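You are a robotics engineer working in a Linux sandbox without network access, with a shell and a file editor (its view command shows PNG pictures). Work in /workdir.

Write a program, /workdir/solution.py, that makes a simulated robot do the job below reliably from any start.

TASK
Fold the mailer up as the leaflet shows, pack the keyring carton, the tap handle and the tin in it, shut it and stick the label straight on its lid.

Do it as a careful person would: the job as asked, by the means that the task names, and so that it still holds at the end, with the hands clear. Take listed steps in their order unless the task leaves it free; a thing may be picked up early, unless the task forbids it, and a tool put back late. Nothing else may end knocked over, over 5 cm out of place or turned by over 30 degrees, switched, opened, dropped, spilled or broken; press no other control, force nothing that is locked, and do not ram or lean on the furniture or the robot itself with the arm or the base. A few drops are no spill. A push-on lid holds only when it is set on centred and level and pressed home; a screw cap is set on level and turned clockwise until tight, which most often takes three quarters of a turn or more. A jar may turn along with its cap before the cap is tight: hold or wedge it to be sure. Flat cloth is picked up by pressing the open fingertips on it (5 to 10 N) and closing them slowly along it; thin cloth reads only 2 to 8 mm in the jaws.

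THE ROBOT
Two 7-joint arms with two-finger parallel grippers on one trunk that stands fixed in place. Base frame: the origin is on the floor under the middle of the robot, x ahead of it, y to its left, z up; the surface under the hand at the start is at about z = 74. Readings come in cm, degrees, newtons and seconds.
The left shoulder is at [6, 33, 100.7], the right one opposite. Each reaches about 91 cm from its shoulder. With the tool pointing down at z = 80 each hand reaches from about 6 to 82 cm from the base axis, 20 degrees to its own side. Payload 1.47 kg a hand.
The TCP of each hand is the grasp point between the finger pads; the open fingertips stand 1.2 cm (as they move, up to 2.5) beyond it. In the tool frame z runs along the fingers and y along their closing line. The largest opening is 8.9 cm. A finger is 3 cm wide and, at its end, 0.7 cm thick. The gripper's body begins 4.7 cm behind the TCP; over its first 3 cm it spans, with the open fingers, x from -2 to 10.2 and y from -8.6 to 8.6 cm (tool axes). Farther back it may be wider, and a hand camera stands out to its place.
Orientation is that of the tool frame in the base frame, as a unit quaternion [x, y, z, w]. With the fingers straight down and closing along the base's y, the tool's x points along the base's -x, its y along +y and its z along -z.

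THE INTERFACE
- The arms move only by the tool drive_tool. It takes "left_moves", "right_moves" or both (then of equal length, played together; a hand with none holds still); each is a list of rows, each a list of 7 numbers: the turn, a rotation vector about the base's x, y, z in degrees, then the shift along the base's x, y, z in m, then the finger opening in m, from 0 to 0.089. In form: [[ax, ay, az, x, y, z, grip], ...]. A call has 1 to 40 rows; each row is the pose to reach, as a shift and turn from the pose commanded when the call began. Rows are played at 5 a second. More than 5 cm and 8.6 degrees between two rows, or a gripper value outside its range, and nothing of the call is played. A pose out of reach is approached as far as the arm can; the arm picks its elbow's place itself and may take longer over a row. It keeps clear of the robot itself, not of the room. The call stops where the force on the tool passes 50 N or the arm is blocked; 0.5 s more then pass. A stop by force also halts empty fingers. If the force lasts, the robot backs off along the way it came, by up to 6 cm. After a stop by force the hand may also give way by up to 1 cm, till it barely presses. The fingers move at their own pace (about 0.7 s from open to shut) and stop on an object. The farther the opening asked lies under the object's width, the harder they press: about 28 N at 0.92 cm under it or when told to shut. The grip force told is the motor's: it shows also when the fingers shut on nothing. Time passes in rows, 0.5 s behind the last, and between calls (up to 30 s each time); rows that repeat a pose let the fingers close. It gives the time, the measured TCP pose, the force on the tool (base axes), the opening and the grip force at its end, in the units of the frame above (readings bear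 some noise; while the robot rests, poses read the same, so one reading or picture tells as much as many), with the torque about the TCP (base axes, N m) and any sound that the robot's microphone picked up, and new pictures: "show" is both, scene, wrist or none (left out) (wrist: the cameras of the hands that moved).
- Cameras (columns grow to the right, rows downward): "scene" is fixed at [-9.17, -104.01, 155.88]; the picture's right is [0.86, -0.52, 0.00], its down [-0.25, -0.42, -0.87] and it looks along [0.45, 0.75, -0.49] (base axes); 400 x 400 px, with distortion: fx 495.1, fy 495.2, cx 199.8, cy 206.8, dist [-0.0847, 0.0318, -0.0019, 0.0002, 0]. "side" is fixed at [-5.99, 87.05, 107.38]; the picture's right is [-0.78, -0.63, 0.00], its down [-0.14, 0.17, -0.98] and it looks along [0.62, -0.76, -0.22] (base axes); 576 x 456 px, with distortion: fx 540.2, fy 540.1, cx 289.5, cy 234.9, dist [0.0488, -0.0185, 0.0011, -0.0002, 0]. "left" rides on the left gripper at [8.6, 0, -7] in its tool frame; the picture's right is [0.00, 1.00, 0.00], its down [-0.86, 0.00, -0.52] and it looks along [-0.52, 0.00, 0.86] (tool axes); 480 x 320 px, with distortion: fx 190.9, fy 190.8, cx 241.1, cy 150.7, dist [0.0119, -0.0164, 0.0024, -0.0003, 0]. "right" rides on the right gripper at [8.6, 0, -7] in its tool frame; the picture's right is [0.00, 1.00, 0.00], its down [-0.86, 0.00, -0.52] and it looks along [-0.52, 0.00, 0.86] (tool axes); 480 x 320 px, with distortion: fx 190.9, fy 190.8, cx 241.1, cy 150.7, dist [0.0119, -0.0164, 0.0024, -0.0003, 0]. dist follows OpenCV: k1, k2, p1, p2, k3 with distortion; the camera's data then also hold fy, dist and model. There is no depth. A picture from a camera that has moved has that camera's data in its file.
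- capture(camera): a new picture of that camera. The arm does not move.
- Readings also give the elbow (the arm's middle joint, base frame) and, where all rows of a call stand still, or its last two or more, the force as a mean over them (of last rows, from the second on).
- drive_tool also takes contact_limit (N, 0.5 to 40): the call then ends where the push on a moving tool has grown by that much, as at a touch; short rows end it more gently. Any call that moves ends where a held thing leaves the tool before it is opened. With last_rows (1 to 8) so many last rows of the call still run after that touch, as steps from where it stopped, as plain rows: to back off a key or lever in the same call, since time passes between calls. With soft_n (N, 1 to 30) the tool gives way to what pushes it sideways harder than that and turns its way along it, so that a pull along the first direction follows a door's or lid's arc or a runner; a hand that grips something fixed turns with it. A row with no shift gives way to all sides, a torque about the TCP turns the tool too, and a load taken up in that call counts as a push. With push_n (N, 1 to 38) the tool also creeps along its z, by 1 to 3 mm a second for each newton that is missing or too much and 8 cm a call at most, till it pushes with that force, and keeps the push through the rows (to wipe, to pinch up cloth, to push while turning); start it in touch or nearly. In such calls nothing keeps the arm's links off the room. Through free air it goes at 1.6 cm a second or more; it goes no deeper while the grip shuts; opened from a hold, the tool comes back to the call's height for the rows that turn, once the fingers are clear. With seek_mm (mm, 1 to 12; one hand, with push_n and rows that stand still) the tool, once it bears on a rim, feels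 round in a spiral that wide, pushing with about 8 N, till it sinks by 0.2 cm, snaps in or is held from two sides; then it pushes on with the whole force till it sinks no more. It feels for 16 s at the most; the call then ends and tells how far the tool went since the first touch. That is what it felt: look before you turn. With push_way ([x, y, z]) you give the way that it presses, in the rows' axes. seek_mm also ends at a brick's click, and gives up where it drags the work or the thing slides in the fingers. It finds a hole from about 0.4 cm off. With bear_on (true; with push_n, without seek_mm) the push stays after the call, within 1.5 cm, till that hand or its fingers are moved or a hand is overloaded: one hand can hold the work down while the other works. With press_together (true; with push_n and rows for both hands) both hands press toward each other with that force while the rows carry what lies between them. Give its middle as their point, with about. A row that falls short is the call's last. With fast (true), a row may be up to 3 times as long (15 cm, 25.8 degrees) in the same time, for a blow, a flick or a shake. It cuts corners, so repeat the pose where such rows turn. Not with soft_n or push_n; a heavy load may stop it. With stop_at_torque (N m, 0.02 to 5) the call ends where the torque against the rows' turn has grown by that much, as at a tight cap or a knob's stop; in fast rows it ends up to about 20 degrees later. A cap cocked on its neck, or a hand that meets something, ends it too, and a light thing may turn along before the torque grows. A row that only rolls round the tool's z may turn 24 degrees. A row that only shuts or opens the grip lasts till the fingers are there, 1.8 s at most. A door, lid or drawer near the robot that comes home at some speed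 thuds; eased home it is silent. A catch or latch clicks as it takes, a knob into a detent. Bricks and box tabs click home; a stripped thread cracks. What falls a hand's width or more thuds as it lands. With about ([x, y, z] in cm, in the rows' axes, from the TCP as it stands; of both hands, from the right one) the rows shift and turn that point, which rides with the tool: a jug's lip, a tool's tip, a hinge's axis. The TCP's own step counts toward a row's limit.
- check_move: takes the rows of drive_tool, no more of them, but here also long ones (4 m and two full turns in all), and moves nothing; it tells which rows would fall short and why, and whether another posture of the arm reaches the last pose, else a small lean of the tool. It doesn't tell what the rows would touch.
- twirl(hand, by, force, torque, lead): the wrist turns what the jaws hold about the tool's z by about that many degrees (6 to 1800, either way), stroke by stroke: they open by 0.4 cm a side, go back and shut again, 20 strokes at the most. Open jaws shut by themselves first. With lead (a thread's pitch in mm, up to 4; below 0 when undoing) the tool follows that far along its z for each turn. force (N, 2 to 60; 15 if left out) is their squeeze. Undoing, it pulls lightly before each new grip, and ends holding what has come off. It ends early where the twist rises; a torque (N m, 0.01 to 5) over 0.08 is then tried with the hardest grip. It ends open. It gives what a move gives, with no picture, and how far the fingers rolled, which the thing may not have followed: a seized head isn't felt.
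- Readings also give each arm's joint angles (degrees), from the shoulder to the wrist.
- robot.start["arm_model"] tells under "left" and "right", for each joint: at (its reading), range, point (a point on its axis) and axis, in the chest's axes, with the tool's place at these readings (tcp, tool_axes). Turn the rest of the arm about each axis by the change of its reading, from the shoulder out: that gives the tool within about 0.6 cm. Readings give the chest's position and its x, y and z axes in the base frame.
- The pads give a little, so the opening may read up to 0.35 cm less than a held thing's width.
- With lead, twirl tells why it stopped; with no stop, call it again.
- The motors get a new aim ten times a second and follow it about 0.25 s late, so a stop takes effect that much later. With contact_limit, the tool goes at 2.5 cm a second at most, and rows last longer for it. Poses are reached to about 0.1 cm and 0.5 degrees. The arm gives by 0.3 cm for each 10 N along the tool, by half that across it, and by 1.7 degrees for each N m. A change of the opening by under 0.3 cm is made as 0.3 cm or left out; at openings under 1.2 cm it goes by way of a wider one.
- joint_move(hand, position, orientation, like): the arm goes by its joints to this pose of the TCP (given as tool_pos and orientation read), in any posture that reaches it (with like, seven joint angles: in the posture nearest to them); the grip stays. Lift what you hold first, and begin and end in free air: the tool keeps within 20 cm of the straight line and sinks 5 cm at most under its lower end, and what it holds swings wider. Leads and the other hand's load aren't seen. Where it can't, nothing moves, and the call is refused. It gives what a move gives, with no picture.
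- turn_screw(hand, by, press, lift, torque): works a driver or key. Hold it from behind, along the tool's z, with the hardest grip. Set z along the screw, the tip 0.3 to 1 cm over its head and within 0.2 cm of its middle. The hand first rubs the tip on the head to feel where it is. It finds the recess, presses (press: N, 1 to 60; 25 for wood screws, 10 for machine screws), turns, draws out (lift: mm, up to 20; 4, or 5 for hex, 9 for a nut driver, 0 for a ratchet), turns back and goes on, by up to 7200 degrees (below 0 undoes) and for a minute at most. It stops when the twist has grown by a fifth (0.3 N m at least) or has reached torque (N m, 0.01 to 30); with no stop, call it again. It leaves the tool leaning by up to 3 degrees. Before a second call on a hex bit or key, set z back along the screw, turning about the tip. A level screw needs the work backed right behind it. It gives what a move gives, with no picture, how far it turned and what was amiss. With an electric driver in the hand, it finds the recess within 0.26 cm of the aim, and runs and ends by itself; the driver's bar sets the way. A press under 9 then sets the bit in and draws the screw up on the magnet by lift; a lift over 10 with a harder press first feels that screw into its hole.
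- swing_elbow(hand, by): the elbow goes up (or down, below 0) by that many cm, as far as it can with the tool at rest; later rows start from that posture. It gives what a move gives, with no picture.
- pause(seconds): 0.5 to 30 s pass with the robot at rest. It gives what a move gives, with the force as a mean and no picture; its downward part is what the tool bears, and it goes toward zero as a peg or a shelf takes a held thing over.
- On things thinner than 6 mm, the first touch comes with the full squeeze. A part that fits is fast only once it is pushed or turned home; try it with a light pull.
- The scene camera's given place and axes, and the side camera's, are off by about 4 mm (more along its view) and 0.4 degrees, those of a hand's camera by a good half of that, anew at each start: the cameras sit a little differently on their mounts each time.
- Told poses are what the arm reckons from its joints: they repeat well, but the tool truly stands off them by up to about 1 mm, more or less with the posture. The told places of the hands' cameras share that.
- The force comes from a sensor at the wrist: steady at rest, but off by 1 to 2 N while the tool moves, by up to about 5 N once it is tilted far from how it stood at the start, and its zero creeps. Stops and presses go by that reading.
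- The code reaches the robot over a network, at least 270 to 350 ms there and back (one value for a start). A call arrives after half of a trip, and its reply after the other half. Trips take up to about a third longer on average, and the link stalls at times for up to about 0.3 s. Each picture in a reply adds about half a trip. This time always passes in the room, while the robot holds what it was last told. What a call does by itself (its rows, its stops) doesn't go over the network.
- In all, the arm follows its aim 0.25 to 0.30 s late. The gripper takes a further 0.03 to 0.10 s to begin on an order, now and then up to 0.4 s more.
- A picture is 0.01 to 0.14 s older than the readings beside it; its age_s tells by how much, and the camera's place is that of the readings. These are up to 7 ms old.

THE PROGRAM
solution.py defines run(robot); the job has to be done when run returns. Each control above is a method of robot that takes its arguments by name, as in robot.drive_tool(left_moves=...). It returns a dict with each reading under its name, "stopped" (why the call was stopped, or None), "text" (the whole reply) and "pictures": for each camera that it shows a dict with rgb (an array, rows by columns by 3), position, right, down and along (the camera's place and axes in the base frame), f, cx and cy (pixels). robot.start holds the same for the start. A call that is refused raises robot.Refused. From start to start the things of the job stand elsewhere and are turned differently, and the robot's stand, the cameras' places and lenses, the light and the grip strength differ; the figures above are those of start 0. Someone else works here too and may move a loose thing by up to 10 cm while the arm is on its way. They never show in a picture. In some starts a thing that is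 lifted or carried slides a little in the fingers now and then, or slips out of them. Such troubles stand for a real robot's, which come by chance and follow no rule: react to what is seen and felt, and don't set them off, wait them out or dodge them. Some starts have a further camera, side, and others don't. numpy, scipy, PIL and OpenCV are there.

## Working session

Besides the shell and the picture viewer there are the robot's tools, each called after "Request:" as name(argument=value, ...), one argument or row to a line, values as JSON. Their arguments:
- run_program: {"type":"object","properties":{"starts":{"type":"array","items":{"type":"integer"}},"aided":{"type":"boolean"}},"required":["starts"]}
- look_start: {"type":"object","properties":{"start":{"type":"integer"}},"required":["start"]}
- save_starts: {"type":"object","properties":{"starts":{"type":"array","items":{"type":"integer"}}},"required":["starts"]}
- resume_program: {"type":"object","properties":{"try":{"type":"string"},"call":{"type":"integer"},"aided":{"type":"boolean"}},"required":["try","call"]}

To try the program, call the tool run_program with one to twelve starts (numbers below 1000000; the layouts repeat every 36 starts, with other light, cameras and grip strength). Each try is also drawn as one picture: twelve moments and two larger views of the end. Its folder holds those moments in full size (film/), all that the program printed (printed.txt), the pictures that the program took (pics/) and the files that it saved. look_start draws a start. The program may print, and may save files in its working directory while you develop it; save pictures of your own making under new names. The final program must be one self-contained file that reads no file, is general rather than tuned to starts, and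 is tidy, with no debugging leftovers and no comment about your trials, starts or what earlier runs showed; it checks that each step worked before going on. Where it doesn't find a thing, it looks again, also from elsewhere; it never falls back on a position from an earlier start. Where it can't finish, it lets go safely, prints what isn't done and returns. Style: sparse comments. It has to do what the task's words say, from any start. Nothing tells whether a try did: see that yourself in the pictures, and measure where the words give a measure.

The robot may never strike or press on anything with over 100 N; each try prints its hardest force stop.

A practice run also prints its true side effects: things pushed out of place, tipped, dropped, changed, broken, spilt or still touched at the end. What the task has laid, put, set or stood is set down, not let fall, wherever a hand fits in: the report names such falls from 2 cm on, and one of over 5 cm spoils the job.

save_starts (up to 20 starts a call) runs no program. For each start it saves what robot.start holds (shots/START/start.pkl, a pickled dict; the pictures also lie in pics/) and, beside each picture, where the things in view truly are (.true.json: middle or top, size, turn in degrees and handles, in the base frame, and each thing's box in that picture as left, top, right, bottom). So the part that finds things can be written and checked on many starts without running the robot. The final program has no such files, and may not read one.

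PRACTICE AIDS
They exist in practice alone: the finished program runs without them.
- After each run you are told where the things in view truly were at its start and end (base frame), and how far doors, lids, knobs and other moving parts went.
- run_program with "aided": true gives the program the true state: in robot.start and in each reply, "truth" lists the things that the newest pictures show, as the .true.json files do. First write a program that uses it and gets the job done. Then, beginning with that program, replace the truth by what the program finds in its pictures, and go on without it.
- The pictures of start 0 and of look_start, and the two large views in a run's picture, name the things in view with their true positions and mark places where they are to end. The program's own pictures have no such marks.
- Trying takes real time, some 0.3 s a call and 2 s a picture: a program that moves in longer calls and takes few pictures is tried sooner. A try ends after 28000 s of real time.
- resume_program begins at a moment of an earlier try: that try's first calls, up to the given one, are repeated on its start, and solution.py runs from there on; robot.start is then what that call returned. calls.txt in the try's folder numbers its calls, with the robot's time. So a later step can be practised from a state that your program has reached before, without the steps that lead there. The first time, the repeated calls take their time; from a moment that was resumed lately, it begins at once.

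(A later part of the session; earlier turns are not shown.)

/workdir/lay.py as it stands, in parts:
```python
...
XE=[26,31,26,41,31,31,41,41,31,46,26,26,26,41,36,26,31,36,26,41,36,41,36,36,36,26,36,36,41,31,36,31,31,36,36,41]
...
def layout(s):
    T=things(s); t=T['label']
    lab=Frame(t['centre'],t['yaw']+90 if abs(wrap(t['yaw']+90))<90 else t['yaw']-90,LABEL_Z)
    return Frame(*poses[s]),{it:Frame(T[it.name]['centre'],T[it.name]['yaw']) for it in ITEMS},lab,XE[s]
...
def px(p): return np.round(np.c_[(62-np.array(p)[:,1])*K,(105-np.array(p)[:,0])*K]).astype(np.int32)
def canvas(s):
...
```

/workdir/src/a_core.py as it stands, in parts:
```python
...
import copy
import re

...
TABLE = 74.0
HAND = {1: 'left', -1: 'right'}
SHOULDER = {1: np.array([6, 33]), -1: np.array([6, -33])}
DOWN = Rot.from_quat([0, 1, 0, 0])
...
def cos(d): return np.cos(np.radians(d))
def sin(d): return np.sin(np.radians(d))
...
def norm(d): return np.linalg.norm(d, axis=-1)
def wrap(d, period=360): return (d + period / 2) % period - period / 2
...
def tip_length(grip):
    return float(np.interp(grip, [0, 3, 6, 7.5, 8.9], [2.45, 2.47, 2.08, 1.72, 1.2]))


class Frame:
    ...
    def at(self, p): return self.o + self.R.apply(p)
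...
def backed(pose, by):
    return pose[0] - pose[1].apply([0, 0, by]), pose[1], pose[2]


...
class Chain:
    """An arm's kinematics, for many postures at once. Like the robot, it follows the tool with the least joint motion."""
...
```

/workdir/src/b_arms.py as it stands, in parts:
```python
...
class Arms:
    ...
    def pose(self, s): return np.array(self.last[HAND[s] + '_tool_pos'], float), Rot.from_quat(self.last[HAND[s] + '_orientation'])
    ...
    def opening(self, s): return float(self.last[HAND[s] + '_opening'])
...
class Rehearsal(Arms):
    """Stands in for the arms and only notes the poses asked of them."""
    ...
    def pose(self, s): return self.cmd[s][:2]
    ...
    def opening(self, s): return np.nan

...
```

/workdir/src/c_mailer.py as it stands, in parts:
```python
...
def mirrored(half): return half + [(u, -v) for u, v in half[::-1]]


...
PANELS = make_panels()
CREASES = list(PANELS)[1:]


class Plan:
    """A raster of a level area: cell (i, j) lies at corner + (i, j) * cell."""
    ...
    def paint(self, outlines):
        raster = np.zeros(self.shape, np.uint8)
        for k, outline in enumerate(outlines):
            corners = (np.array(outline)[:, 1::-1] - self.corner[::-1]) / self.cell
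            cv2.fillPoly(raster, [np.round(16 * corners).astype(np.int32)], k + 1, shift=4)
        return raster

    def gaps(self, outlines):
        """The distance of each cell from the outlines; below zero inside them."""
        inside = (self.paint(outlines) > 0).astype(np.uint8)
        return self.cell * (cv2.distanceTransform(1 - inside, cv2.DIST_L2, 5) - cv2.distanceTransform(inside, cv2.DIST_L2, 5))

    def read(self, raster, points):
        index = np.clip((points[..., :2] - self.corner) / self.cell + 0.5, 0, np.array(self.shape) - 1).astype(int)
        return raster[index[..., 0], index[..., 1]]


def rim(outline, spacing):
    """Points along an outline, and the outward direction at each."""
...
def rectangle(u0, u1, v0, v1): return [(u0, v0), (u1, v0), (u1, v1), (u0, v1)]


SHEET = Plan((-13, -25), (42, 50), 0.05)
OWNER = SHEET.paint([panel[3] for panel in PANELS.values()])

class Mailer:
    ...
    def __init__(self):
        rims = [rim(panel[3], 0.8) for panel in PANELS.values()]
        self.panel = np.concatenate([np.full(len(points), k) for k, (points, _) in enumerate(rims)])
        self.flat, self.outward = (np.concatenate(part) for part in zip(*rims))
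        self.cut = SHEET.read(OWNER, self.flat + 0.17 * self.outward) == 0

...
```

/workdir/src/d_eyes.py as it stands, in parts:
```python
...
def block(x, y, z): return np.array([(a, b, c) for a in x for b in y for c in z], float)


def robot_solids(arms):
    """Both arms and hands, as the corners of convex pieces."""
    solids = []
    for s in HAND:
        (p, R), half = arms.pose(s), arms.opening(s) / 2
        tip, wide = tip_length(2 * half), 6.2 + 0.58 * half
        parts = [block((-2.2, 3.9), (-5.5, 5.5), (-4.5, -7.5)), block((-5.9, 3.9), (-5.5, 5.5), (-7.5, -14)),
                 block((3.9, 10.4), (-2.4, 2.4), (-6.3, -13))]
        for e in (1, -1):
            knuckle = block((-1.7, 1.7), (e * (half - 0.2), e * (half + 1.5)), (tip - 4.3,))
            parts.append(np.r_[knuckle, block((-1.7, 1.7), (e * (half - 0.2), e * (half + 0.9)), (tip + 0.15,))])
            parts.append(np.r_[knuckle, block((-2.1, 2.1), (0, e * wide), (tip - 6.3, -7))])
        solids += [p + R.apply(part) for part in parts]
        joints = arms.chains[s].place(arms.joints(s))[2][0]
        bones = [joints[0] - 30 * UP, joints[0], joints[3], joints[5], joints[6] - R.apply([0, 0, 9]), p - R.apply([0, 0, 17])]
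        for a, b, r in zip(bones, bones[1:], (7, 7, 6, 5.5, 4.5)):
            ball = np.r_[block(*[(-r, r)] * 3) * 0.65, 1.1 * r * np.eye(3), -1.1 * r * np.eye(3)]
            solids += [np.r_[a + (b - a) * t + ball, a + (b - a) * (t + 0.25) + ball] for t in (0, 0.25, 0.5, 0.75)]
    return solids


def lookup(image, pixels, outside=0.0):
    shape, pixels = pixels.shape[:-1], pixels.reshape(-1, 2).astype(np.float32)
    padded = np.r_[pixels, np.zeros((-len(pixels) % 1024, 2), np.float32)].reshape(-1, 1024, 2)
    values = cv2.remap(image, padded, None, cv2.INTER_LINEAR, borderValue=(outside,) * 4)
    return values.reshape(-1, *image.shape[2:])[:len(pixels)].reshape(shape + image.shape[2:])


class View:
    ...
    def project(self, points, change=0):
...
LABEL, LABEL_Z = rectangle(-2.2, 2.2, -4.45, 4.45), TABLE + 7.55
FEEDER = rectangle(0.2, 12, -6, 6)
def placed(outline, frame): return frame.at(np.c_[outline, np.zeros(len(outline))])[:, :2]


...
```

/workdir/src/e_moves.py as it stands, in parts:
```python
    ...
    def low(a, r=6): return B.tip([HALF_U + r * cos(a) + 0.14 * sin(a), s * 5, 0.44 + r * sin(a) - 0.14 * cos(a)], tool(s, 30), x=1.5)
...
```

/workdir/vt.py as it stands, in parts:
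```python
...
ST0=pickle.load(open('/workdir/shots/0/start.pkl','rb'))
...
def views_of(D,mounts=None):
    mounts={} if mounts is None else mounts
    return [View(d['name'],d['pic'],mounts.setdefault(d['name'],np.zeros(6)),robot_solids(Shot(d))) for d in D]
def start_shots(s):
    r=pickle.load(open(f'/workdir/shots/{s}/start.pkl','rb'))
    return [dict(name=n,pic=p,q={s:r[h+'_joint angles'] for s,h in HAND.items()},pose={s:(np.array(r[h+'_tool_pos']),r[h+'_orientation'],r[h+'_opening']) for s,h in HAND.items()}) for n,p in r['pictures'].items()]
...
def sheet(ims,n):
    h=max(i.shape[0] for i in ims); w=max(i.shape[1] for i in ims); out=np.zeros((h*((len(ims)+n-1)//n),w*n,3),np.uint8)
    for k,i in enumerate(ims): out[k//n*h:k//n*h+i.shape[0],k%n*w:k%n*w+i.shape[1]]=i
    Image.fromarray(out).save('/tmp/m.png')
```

```bash
cd /workdir && python3 - <<'E'
p='/workdir/src/d_eyes.py'; t=open(p).read()
old=t[t.index("def robot_solids(arms):"):t.index("        joints = arms.chains[s].place")]
new='''def hand_solids(opening):
    """The gripper with its camera, as the corners of convex pieces in the tool's frame."""
    half, tip = opening / 2, tip_length(opening)
    parts = [block((-2.2, 3.9), (-5.5, 5.5), (-4.5, -7.5)), block((-5.9, 3.9), (-5.5, 5.5), (-7.5, -14)),
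             block((3.9, 10.4), (-2.4, 2.4), (-6.3, -13))]
    for e in (1, -1):
        knuckle = block((-1.7, 1.7), (e * (half - 0.2), e * (half + 1.5)), (tip - 4.3,))
        parts.append(np.r_[knuckle, block((-1.7, 1.7), (e * (half - 0.2), e * (half + 0.9)), (tip + 0.15,))])
        parts.append(np.r_[knuckle, block((-2.1, 2.1), (0, e * (6.2 + 0.58 * half)), (tip - 6.3, -7))])
    return parts


def robot_solids(arms):
    solids = []
    for s in HAND:
        p, R = arms.pose(s)
        solids += [p + R.apply(part) for part in hand_solids(arms.opening(s))]
'''
t=t.replace(old,new)
open(p,'w').write(t)
p='/workdir/src/c_mailer.py'; t=open(p).read()
t=t.replace('''        inside = (self.paint(outlines) > 0).astype(np.uint8)
        return self.cell * (cv2.distanceTransform(1 - inside, cv2.DIST_L2, 5) - cv2.distanceTransform(inside, cv2.DIST_L2, 5))

    def read(self, raster, points):
        index = np.clip((points[..., :2] - self.corner) / self.cell + 0.5, 0, np.array(self.shape) - 1).astype(int)
        return raster[index[..., 0], index[..., 1]]
''','''        return self.distances(self.paint(outlines) > 0)

    def distances(self, cells):
        out, within = (np.minimum(cv2.distanceTransform(part.astype(np.uint8), cv2.DIST_L2, 5), 1e3) for part in (~cells, cells))
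        return self.cell * (out - within)

    def index(self, points):
        index = np.clip((points[..., :2] - self.corner) / self.cell + 0.5, 0, np.array(self.shape) - 1).astype(int)
        return index[..., 0], index[..., 1]

    def read(self, raster, points): return raster[self.index(points)]

    def marked(self, points):
        cells = np.zeros(self.shape, bool)
        cells[self.index(points)] = True
        return cells
''')
t=t.replace("CREASES = list(PANELS)[1:]\n","CREASES = list(PANELS)[1:]\nBLANK = [panel[3] for panel in PANELS.values()]\n")
t=t.replace("OWNER = SHEET.paint([panel[3] for panel in PANELS.values()])","OWNER = SHEET.paint(BLANK)")
t=t.replace("rims = [rim(panel[3], 0.8) for panel in PANELS.values()]","rims = [rim(outline, 0.8) for outline in BLANK]")
open(p,'w').write(t)
p='/workdir/src/b_arms.py'; t=open(p).read()
t+='''

def rehearse(arms, B, s, stages):
    """The poses that the stages lead the hand through, coming and going along its own axis."""
    stand_in = Rehearsal(arms)
    for stage in stages:
        stage(stand_in, B, s)
    way = stand_in.way
    return [backed(way[0], 8), backed(way[0], 4), *way, backed(way[-1], 4), backed(way[-1], 8)]
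'''
open(p,'w').write(t)
E
cat > src/f_layout.py <<'E'
from e_moves import *


ROOM, ABOUT = Plan((10, -70), (100, 140), 0.5), Plan((-35, -55), (90, 110), 0.5)
PIVOT = 3.5


def carried(points, poses):
    """The points of a thing at each of the poses (x, y, yaw)."""
    c, s = cos(poses[..., 2:]), sin(poses[..., 2:])
    u, v = np.array(points, float).T
    return np.stack([poses[..., :1] + c * u - s * v, poses[..., 1:2] + s * u + c * v], -1)


def seen_from(poses, points):
    back = np.concatenate([np.zeros_like(poses[..., :2]), -poses[..., 2:]], -1)
    return carried(points, back) - carried([(0, 0)], back) - np.einsum('nij,nj->ni', Rot.from_euler('z', -poses[:, 2:], degrees=True).as_matrix()[:, :2, :2], poses[:, :2])[:, None]


def lack(value, least): return np.maximum(least - value, 0)
def grid(*axes): return np.stack(np.meshgrid(*axes, indexing='ij'), -1).reshape(-1, len(axes)).astype(float)


class Layout:
    """Plans where the blank is folded, how it gets there and where the items wait meanwhile."""

    def __init__(self, arms, edge, label, leaflet):
        self.edge, self.leaflet = edge, leaflet
        self.fixed = np.minimum(ROOM.gaps([placed(FEEDER, label)]), leaflet)
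        self.feeder = np.concatenate([placed(rim(outline, 1.5)[0], label) for outline in (FEEDER, LABEL)])
        points = np.concatenate([rim(outline, 2)[0] for outline in BLANK])
        self.blank = points[ABOUT.read(ABOUT.gaps(BLANK), points) > -1.2]
        self.tall, self.low = {}, {}
        for lead in HAND:
            points = self.hand_points(arms, lead)
            self.tall[lead] = ABOUT.distances(ABOUT.marked(points[points[:, 2] < LABEL_Z + 0.5]))
            self.low[lead] = np.minimum(ABOUT.distances(ABOUT.marked(points[points[:, 2] < TABLE + 2.6])),
                                        ABOUT.gaps(BLANK + [rectangle(-5, 15, -22, 22)]))

    def hand_points(self, arms, lead):
        """Where the hands pass while folding, if the hand lead raises the back wall."""
        stages = [(lift_front, lead), (lift_back, lead), (partial(fold_back, now=30), lead)]
        stages += [(stage, s) for s in HAND for stage in (hold_side, fold_back_ear, fold_front_ear, raise_side)]
        points = []
        for stage, s in stages:
            for p, R, grip in rehearse(arms, Frame((0, 0), 0), s, [stage]):
                for part in hand_solids(grip):
                    points.append(p + R.apply(np.linspace(part[:, None], part[None], 4).reshape(-1, 3)))
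        return np.concatenate(points)

    def work_place(self, now, items):
        """The pose (x, y, yaw) for the folding, and the hand that is to raise the back wall."""
        poses = np.r_[[now], grid(range(40, 55), np.arange(-9, 25, 1.5), range(-25, 26, 5))]
        x, y, yaw = poses[:, 0], poses[:, 1], wrap(poses[:, 2])
        rests = carried(mirrored([(-5.15, 9.33), (-4.3, 19.5), (-2.7, 25.5)]), poses)[..., 0].min(1)
        faults = lack(rests, self.edge + 1.5) + lack(ROOM.read(self.fixed, carried(self.blank, poses)).min(1), 1.5)
        faults += lack(x, 40) + lack(54, x) + 0.3 * lack(25, np.abs(yaw))
        usual = 0.1 * np.abs(x - 45) + 0.01 * (y - 2) ** 2 + 0.004 * yaw ** 2 + 1.5 * (np.arange(len(poses)) > 0)
        costs = []
        for lead in HAND:
            front = carried([(-13.5, 2 * lead), (-13.5, 6 * lead)], poses)[..., 0] - self.edge
            own = 0.5 * np.minimum(lack(front.min(1), 2.5), lack(-2.5, front.max(1)))
            own += lack(66.5, norm(carried([(21.2, 9.9 * lead)], poses)[:, 0] - SHOULDER[lead]))
            own += lack(ABOUT.read(self.tall[lead], seen_from(poses, self.feeder)).min(1), 1.5)
            crowded = sum(ABOUT.read(self.low[lead], seen_from(poses, self.outline(item, F))).min(1) < 1.5 for item, F in items.items())
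            costs.append(4 * (faults + own) + usual + 0.7 * crowded)
        side, best = np.unravel_index(np.argmin(costs), np.shape(costs))
        self.cost = np.min(costs), faults[best]
        return poses[best], list(HAND)[side]

    def outline(self, item, F): return placed(rim(item.outline, 0.7)[0], F)

    def route(self, now, goal, items):
        """The blank's poses on its way: to a free spot, round there, and on to the goal; as poses of the pivot."""
        start, end = (np.r_[carried([(PIVOT, 0)], pose)[0], pose[2]] for pose in (now, goal))
        short, routes = wrap(end[2] - start[2]), []
        for turn in (short, short - np.copysign(360, short))[:1 + (abs(short) > 60)]:
            end = np.r_[end[:2], start[2] + turn]
            routes.append(np.linspace(start, end, 37))
            for spot in grid(range(42, 72, 3), range(-15, 28, 3)):
                for early, late in ((0, 1), (1, 1), (0, 0)):
                    a, b = np.r_[spot, start[2] + early * turn], np.r_[spot, start[2] + late * turn]
                    legs = (start, a, b, end) if early != late else (start, (start + a) / 2, a, end)
                    routes.append(np.r_[[start], np.concatenate([np.linspace(p, q, 13)[1:] for p, q in zip(legs, legs[1:])])])
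        routes = np.array(routes)
        points, steps = carried(self.blank - [PIVOT, 0], routes), norm(np.diff(routes, axis=1) * [1, 1, 0.25])
        faults = lack(ROOM.read(self.fixed, points).min(2), 2) ** 2 + lack(routes[..., 0], self.edge + 6)
        faults += lack(70, np.minimum(*(norm(routes[..., :2] - shoulder) for shoulder in SHOULDER.values())))
        crowded = sum(ROOM.read(ROOM.gaps([placed(item.outline, F)]), points).min((1, 2)) < 1 for item, F in items.items())
        return routes[np.argmin((faults[:, 1:] * steps).sum(1) * 3 + steps.sum(1) + 8 * crowded)]

    def next_drag(self, now, goal, lead, route, items):
        """(item, spot) of the next item to be drawn out of the way or nearer to the left arm, or None."""
        def blank(poses): return ROOM.gaps([placed(outline, Frame(pose[:2], pose[2])) for pose in poses for outline in BLANK])
        swept = blank([np.r_[carried([(-PIVOT, 0)], pose)[0], pose[2]] for pose in route])
        taken = np.minimum(swept, ABOUT.read(self.low[lead], seen_from(goal[None], ROOM.points(0)[..., :2].reshape(-1, 2))).reshape(ROOM.shape))
        spots, moves, lying = grid(np.arange(28, 70, 1.5), np.arange(12, 56, 1.5)), [], blank([now])
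        for item, F in items.items():
            others = ROOM.gaps([placed(other.outline, G) for other, G in items.items() if other is not item])
            shape = self.outline(item, F) - F.o[:2]

            def faults(at, spare):
                points = at[..., None, :] + shape
                return (lack(ROOM.read(taken, points).min(-1), 1 + spare) + lack(ROOM.read(others, points).min(-1), 2.3 + spare)
                        + lack(ROOM.read(self.leaflet, at), 8 + spare) + lack(64 - 2 * spare, norm(at - SHOULDER[1])))
            need = faults(F.o[:2], 0)
            gaps = ROOM.read(np.minimum(others, lying), np.linspace(F.o[:2], spots, 16)[..., None, :] + shape).min(2)
            left = faults(spots, 1.2) + lack(spots[:, 0] + shape[:, 0].min(), self.edge + 2) * 3 + 3 * lack(gaps.min(0), min(gaps[0, 0] - 0.4, 1))
            best = np.argmin(left + 0.03 * norm(spots - F.o[:2]))
            moves.append((need, left[best], F.o[1], item, spots[best]))
        wanted = [move for move in moves if move[0] > 0.3]
        clean = [move for move in wanted if move[1] < 0.3] or [move for move in wanted if move[1] < move[0] - 0.5]
        return max(clean, key=lambda move: move[2])[3:] if clean else None
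E
sed -i 's/^import re$/import re\nfrom functools import partial/' src/a_core.py
python3 - <<'E'
p='/workdir/src/f_layout.py'; t=open(p).read()
a=t.index("def seen_from"); b=t.index("def lack")
t=t[:a]+'''def seen_from(poses, points):
    """The points in the frames of the poses."""
    c, s = cos(poses[..., 2:]), sin(poses[..., 2:])
    x, y = points[:, 0] - poses[..., :1], points[:, 1] - poses[..., 1:2]
    return np.stack([c * x + s * y, c * y - s * x], -1)


'''+t[b:]
open(p,'w').write(t)
E
cat > t5.py <<'E'
from lay import *
from f_layout import *
class FA(Arms):
    def __init__(A):
        A.cmd={s:(np.zeros(3),DOWN,0) for s in HAND}; A.chains={s:Chain(s,ST0['arm_model'][HAND[s]],ST0['chest position']) for s in HAND}
A=FA(); cache={}
hp=Layout.hand_points
def chp(self,a,l):
    if l not in cache: cache[l]=hp(self,a,l)
    return cache[l]
Layout.hand_points=chp
def leaflet(s,B,I):
    v=[v for v in views_of(start_shots(s)) if v.name=='left'][0]
    pts=ROOM.points(TABLE); g=(lookup(v.green,v.project(pts))>0.6)
    g&=ROOM.gaps([placed(o,B) for o in BLANK]+[placed(it.outline,F) for it,F in I.items()])>2.5
    g&=pts[...,0]>XE[s]+30
    g=cv2.morphologyEx(g.astype(np.uint8),cv2.MORPH_OPEN,np.ones((3,3)))>0
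    return ROOM.distances(g)-4
def plan(s,verbose=True):
    B,I,L,xe=layout(s); t0=time.time(); lf=leaflet(s,B,I); Y=Layout(A,xe,L,lf); now=np.r_[B.o[:2],B.yaw]
    goal,lead=Y.work_place(now,I); r=Y.route(now,goal,I); im=canvas(s); drags=[]
    for p in ROOM.points(0)[np.abs(lf)<0.3]: im[tuple(np.clip(px([p])[0][::-1],0,[im.shape[0]-1,im.shape[1]-1]))]=(255,255,255)
    for k in range(7):
        m=Y.next_drag(now,goal,lead,r,I)
        if not m: break
        cv2.arrowedLine(im,tuple(px([I[m[0]].o])[0]),tuple(px([m[1]])[0]),(255,0,0),1); I[m[0]]=Frame(m[1],I[m[0]].yaw); drags.append(m[0].name[:3])
        cv2.polylines(im,[px(placed(m[0].outline,I[m[0]]))],True,(255,255,255))
    for o in BLANK: cv2.polylines(im,[px(placed(o,Frame(goal[:2],goal[2])))],True,(150,255,255))
    cv2.polylines(im,[px(r)],False,(255,0,255))
    gap=ROOM.read(Y.fixed,carried(Y.blank-[PIVOT,0],r)).min(1)
    ig=min(ROOM.read(ROOM.gaps([placed(it.outline,F)]),carried(Y.blank-[PIVOT,0],r)).min() for it,F in I.items())
    if verbose: print(s,np.round(goal).astype(int),lead,f'cost {Y.cost[0]:.1f} {Y.cost[1]:.1f} turn {r[-1,2]-r[0,2]:.0f} gap {gap[0]:.1f} {gap.min():.1f} it {ig:.1f}',*drags,f't{time.time()-t0:.0f}',flush=True)
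    return im,goal,lead
if __name__=='__main__':
    R=[plan(s) for s in range(36)]; sheet([r[0] for r in R],6); pickle.dump([r[1:] for r in R],open('goals.pkl','wb'))
E
python3 t5.py
```

```text
0 [43  8 -5] 1 cost 3.5 0.0 turn 5 gap 7.6 1.9 it 1.5 tap key t1
1 [41 -9  0] 1 cost 3.1 0.0 turn -1 gap 2.6 2.6 it 6.9 t0
2 [ 42   4 -25] 1 cost 4.4 0.0 turn 4 gap 8.3 4.3 it 4.9 key t0
3 [48  3  0] 1 cost 1.8 0.0 turn -26 gap 3.8 3.5 it 3.0 tap tin t0
4 [ 41   2 -10] -1 cost 2.3 0.0 turn -21 gap 5.7 5.7 it 3.2 t0
5 [40  2  0] 1 cost 2.7 0.0 turn 5 gap 2.7 1.8 it 5.1 tap t0
6 [49  2  5] 1 cost 2.7 0.0 turn -26 gap 2.8 2.8 it 2.6 tin tap t1
7 [48  3  0] 1 cost 3.2 0.0 turn -7 gap 4.2 4.2 it 6.7 tin tap t0
8 [42 -2  0] 1 cost 2.6 0.0 turn 31 gap 6.5 6.5 it 5.4 tap t0
9 [52 15  5] 1 cost 11.5 1.5 turn 165 gap 1.4 1.4 it -0.5 key tin tap tin t1
10 [ 41   8 -20] 1 cost 3.8 0.0 turn 9 gap 4.6 4.6 it 7.4 t0
11 [ 41   6 -20] 1 cost 3.7 0.0 turn -11 gap 10.8 6.9 it 4.1 t0
12 [ 45   6 -10] 1 cost 2.8 0.0 turn 3 gap 3.6 2.5 it 2.5 tin t0
13 [48 -3  0] -1 cost 2.8 0.0 turn -1 gap 9.9 9.9 it 7.4 tin key tap t1
14 [45 -4  0] -1 cost 1.9 0.0 turn -131 gap 6.5 6.5 it 2.0 key tap t1
15 [ 46  12 -15] 1 cost 4.9 0.0 turn -14 gap 1.1 1.1 it 3.3 tin key t0
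16 [40 15  5] 1 cost 4.5 0.0 turn -38 gap 6.0 6.0 it 8.2 tin key t0
17 [44 20 -5] 1 cost 7.3 0.0 turn 135 gap 2.6 2.5 it 2.2 tin tap t1
18 [ 43   9 -15] 1 cost 3.8 0.0 turn -30 gap 3.6 1.5 it 7.5 tin t1
19 [48  3  0] 1 cost 3.2 0.0 turn 10 gap 9.0 8.4 it 3.2 key tin t1
20 [45  4  0] 1 cost 2.3 0.0 turn 4 gap 4.7 1.6 it 4.0 tap t0
21 [48 10  0] 1 cost 3.9 0.0 turn 75 gap 2.7 2.7 it 1.4 key tap tin t1
22 [45  2  0] 1 cost 2.2 0.0 turn 12 gap 4.4 4.4 it 7.0 tap t0
23 [45  2  0] 1 cost 2.2 0.0 turn 13 gap 5.0 4.6 it 3.9 tap tin t0
24 [46  0  2] 1 cost 1.3 0.0 turn 0 gap 8.2 8.2 it 6.0 tin key t0
25 [44  3  0] 1 cost 3.0 0.0 turn -7 gap 2.9 1.6 it 7.5 tap tin t1
26 [ 45  14 -10] 1 cost 4.8 0.1 turn -12 gap 2.9 2.9 it 7.2 tap t0
27 [ 45   3 -10] 1 cost 3.1 0.1 turn 8 gap 3.0 3.0 it 7.0 tap t0
28 [48  3  0] 1 cost 2.5 0.0 turn 27 gap 5.1 5.1 it 4.0 key tap tin t1
29 [42  2 -5] -1 cost 2.6 0.0 turn 23 gap 2.2 2.2 it 4.0 tap key t1
30 [45  2  0] 1 cost 2.9 0.0 turn 26 gap 6.9 6.9 it 2.5 tap tin t0
31 [47  2  0] 1 cost 3.1 0.0 turn 37 gap 5.5 5.3 it 2.6 key tap t0
32 [47  6 -5] 1 cost 2.0 0.0 turn 34 gap 9.0 9.0 it 7.4 t0
33 [45  6 -5] 1 cost 2.5 0.0 turn 13 gap 10.6 10.6 it 5.0 tap key t0
34 [44  2  0] 1 cost 1.6 0.0 turn 26 gap 6.5 6.3 it 7.2 key t0
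35 [48 -3  0] -1 cost 3.4 0.0 turn 12 gap 7.3 6.2 it 5.0 tap tin key t1
```

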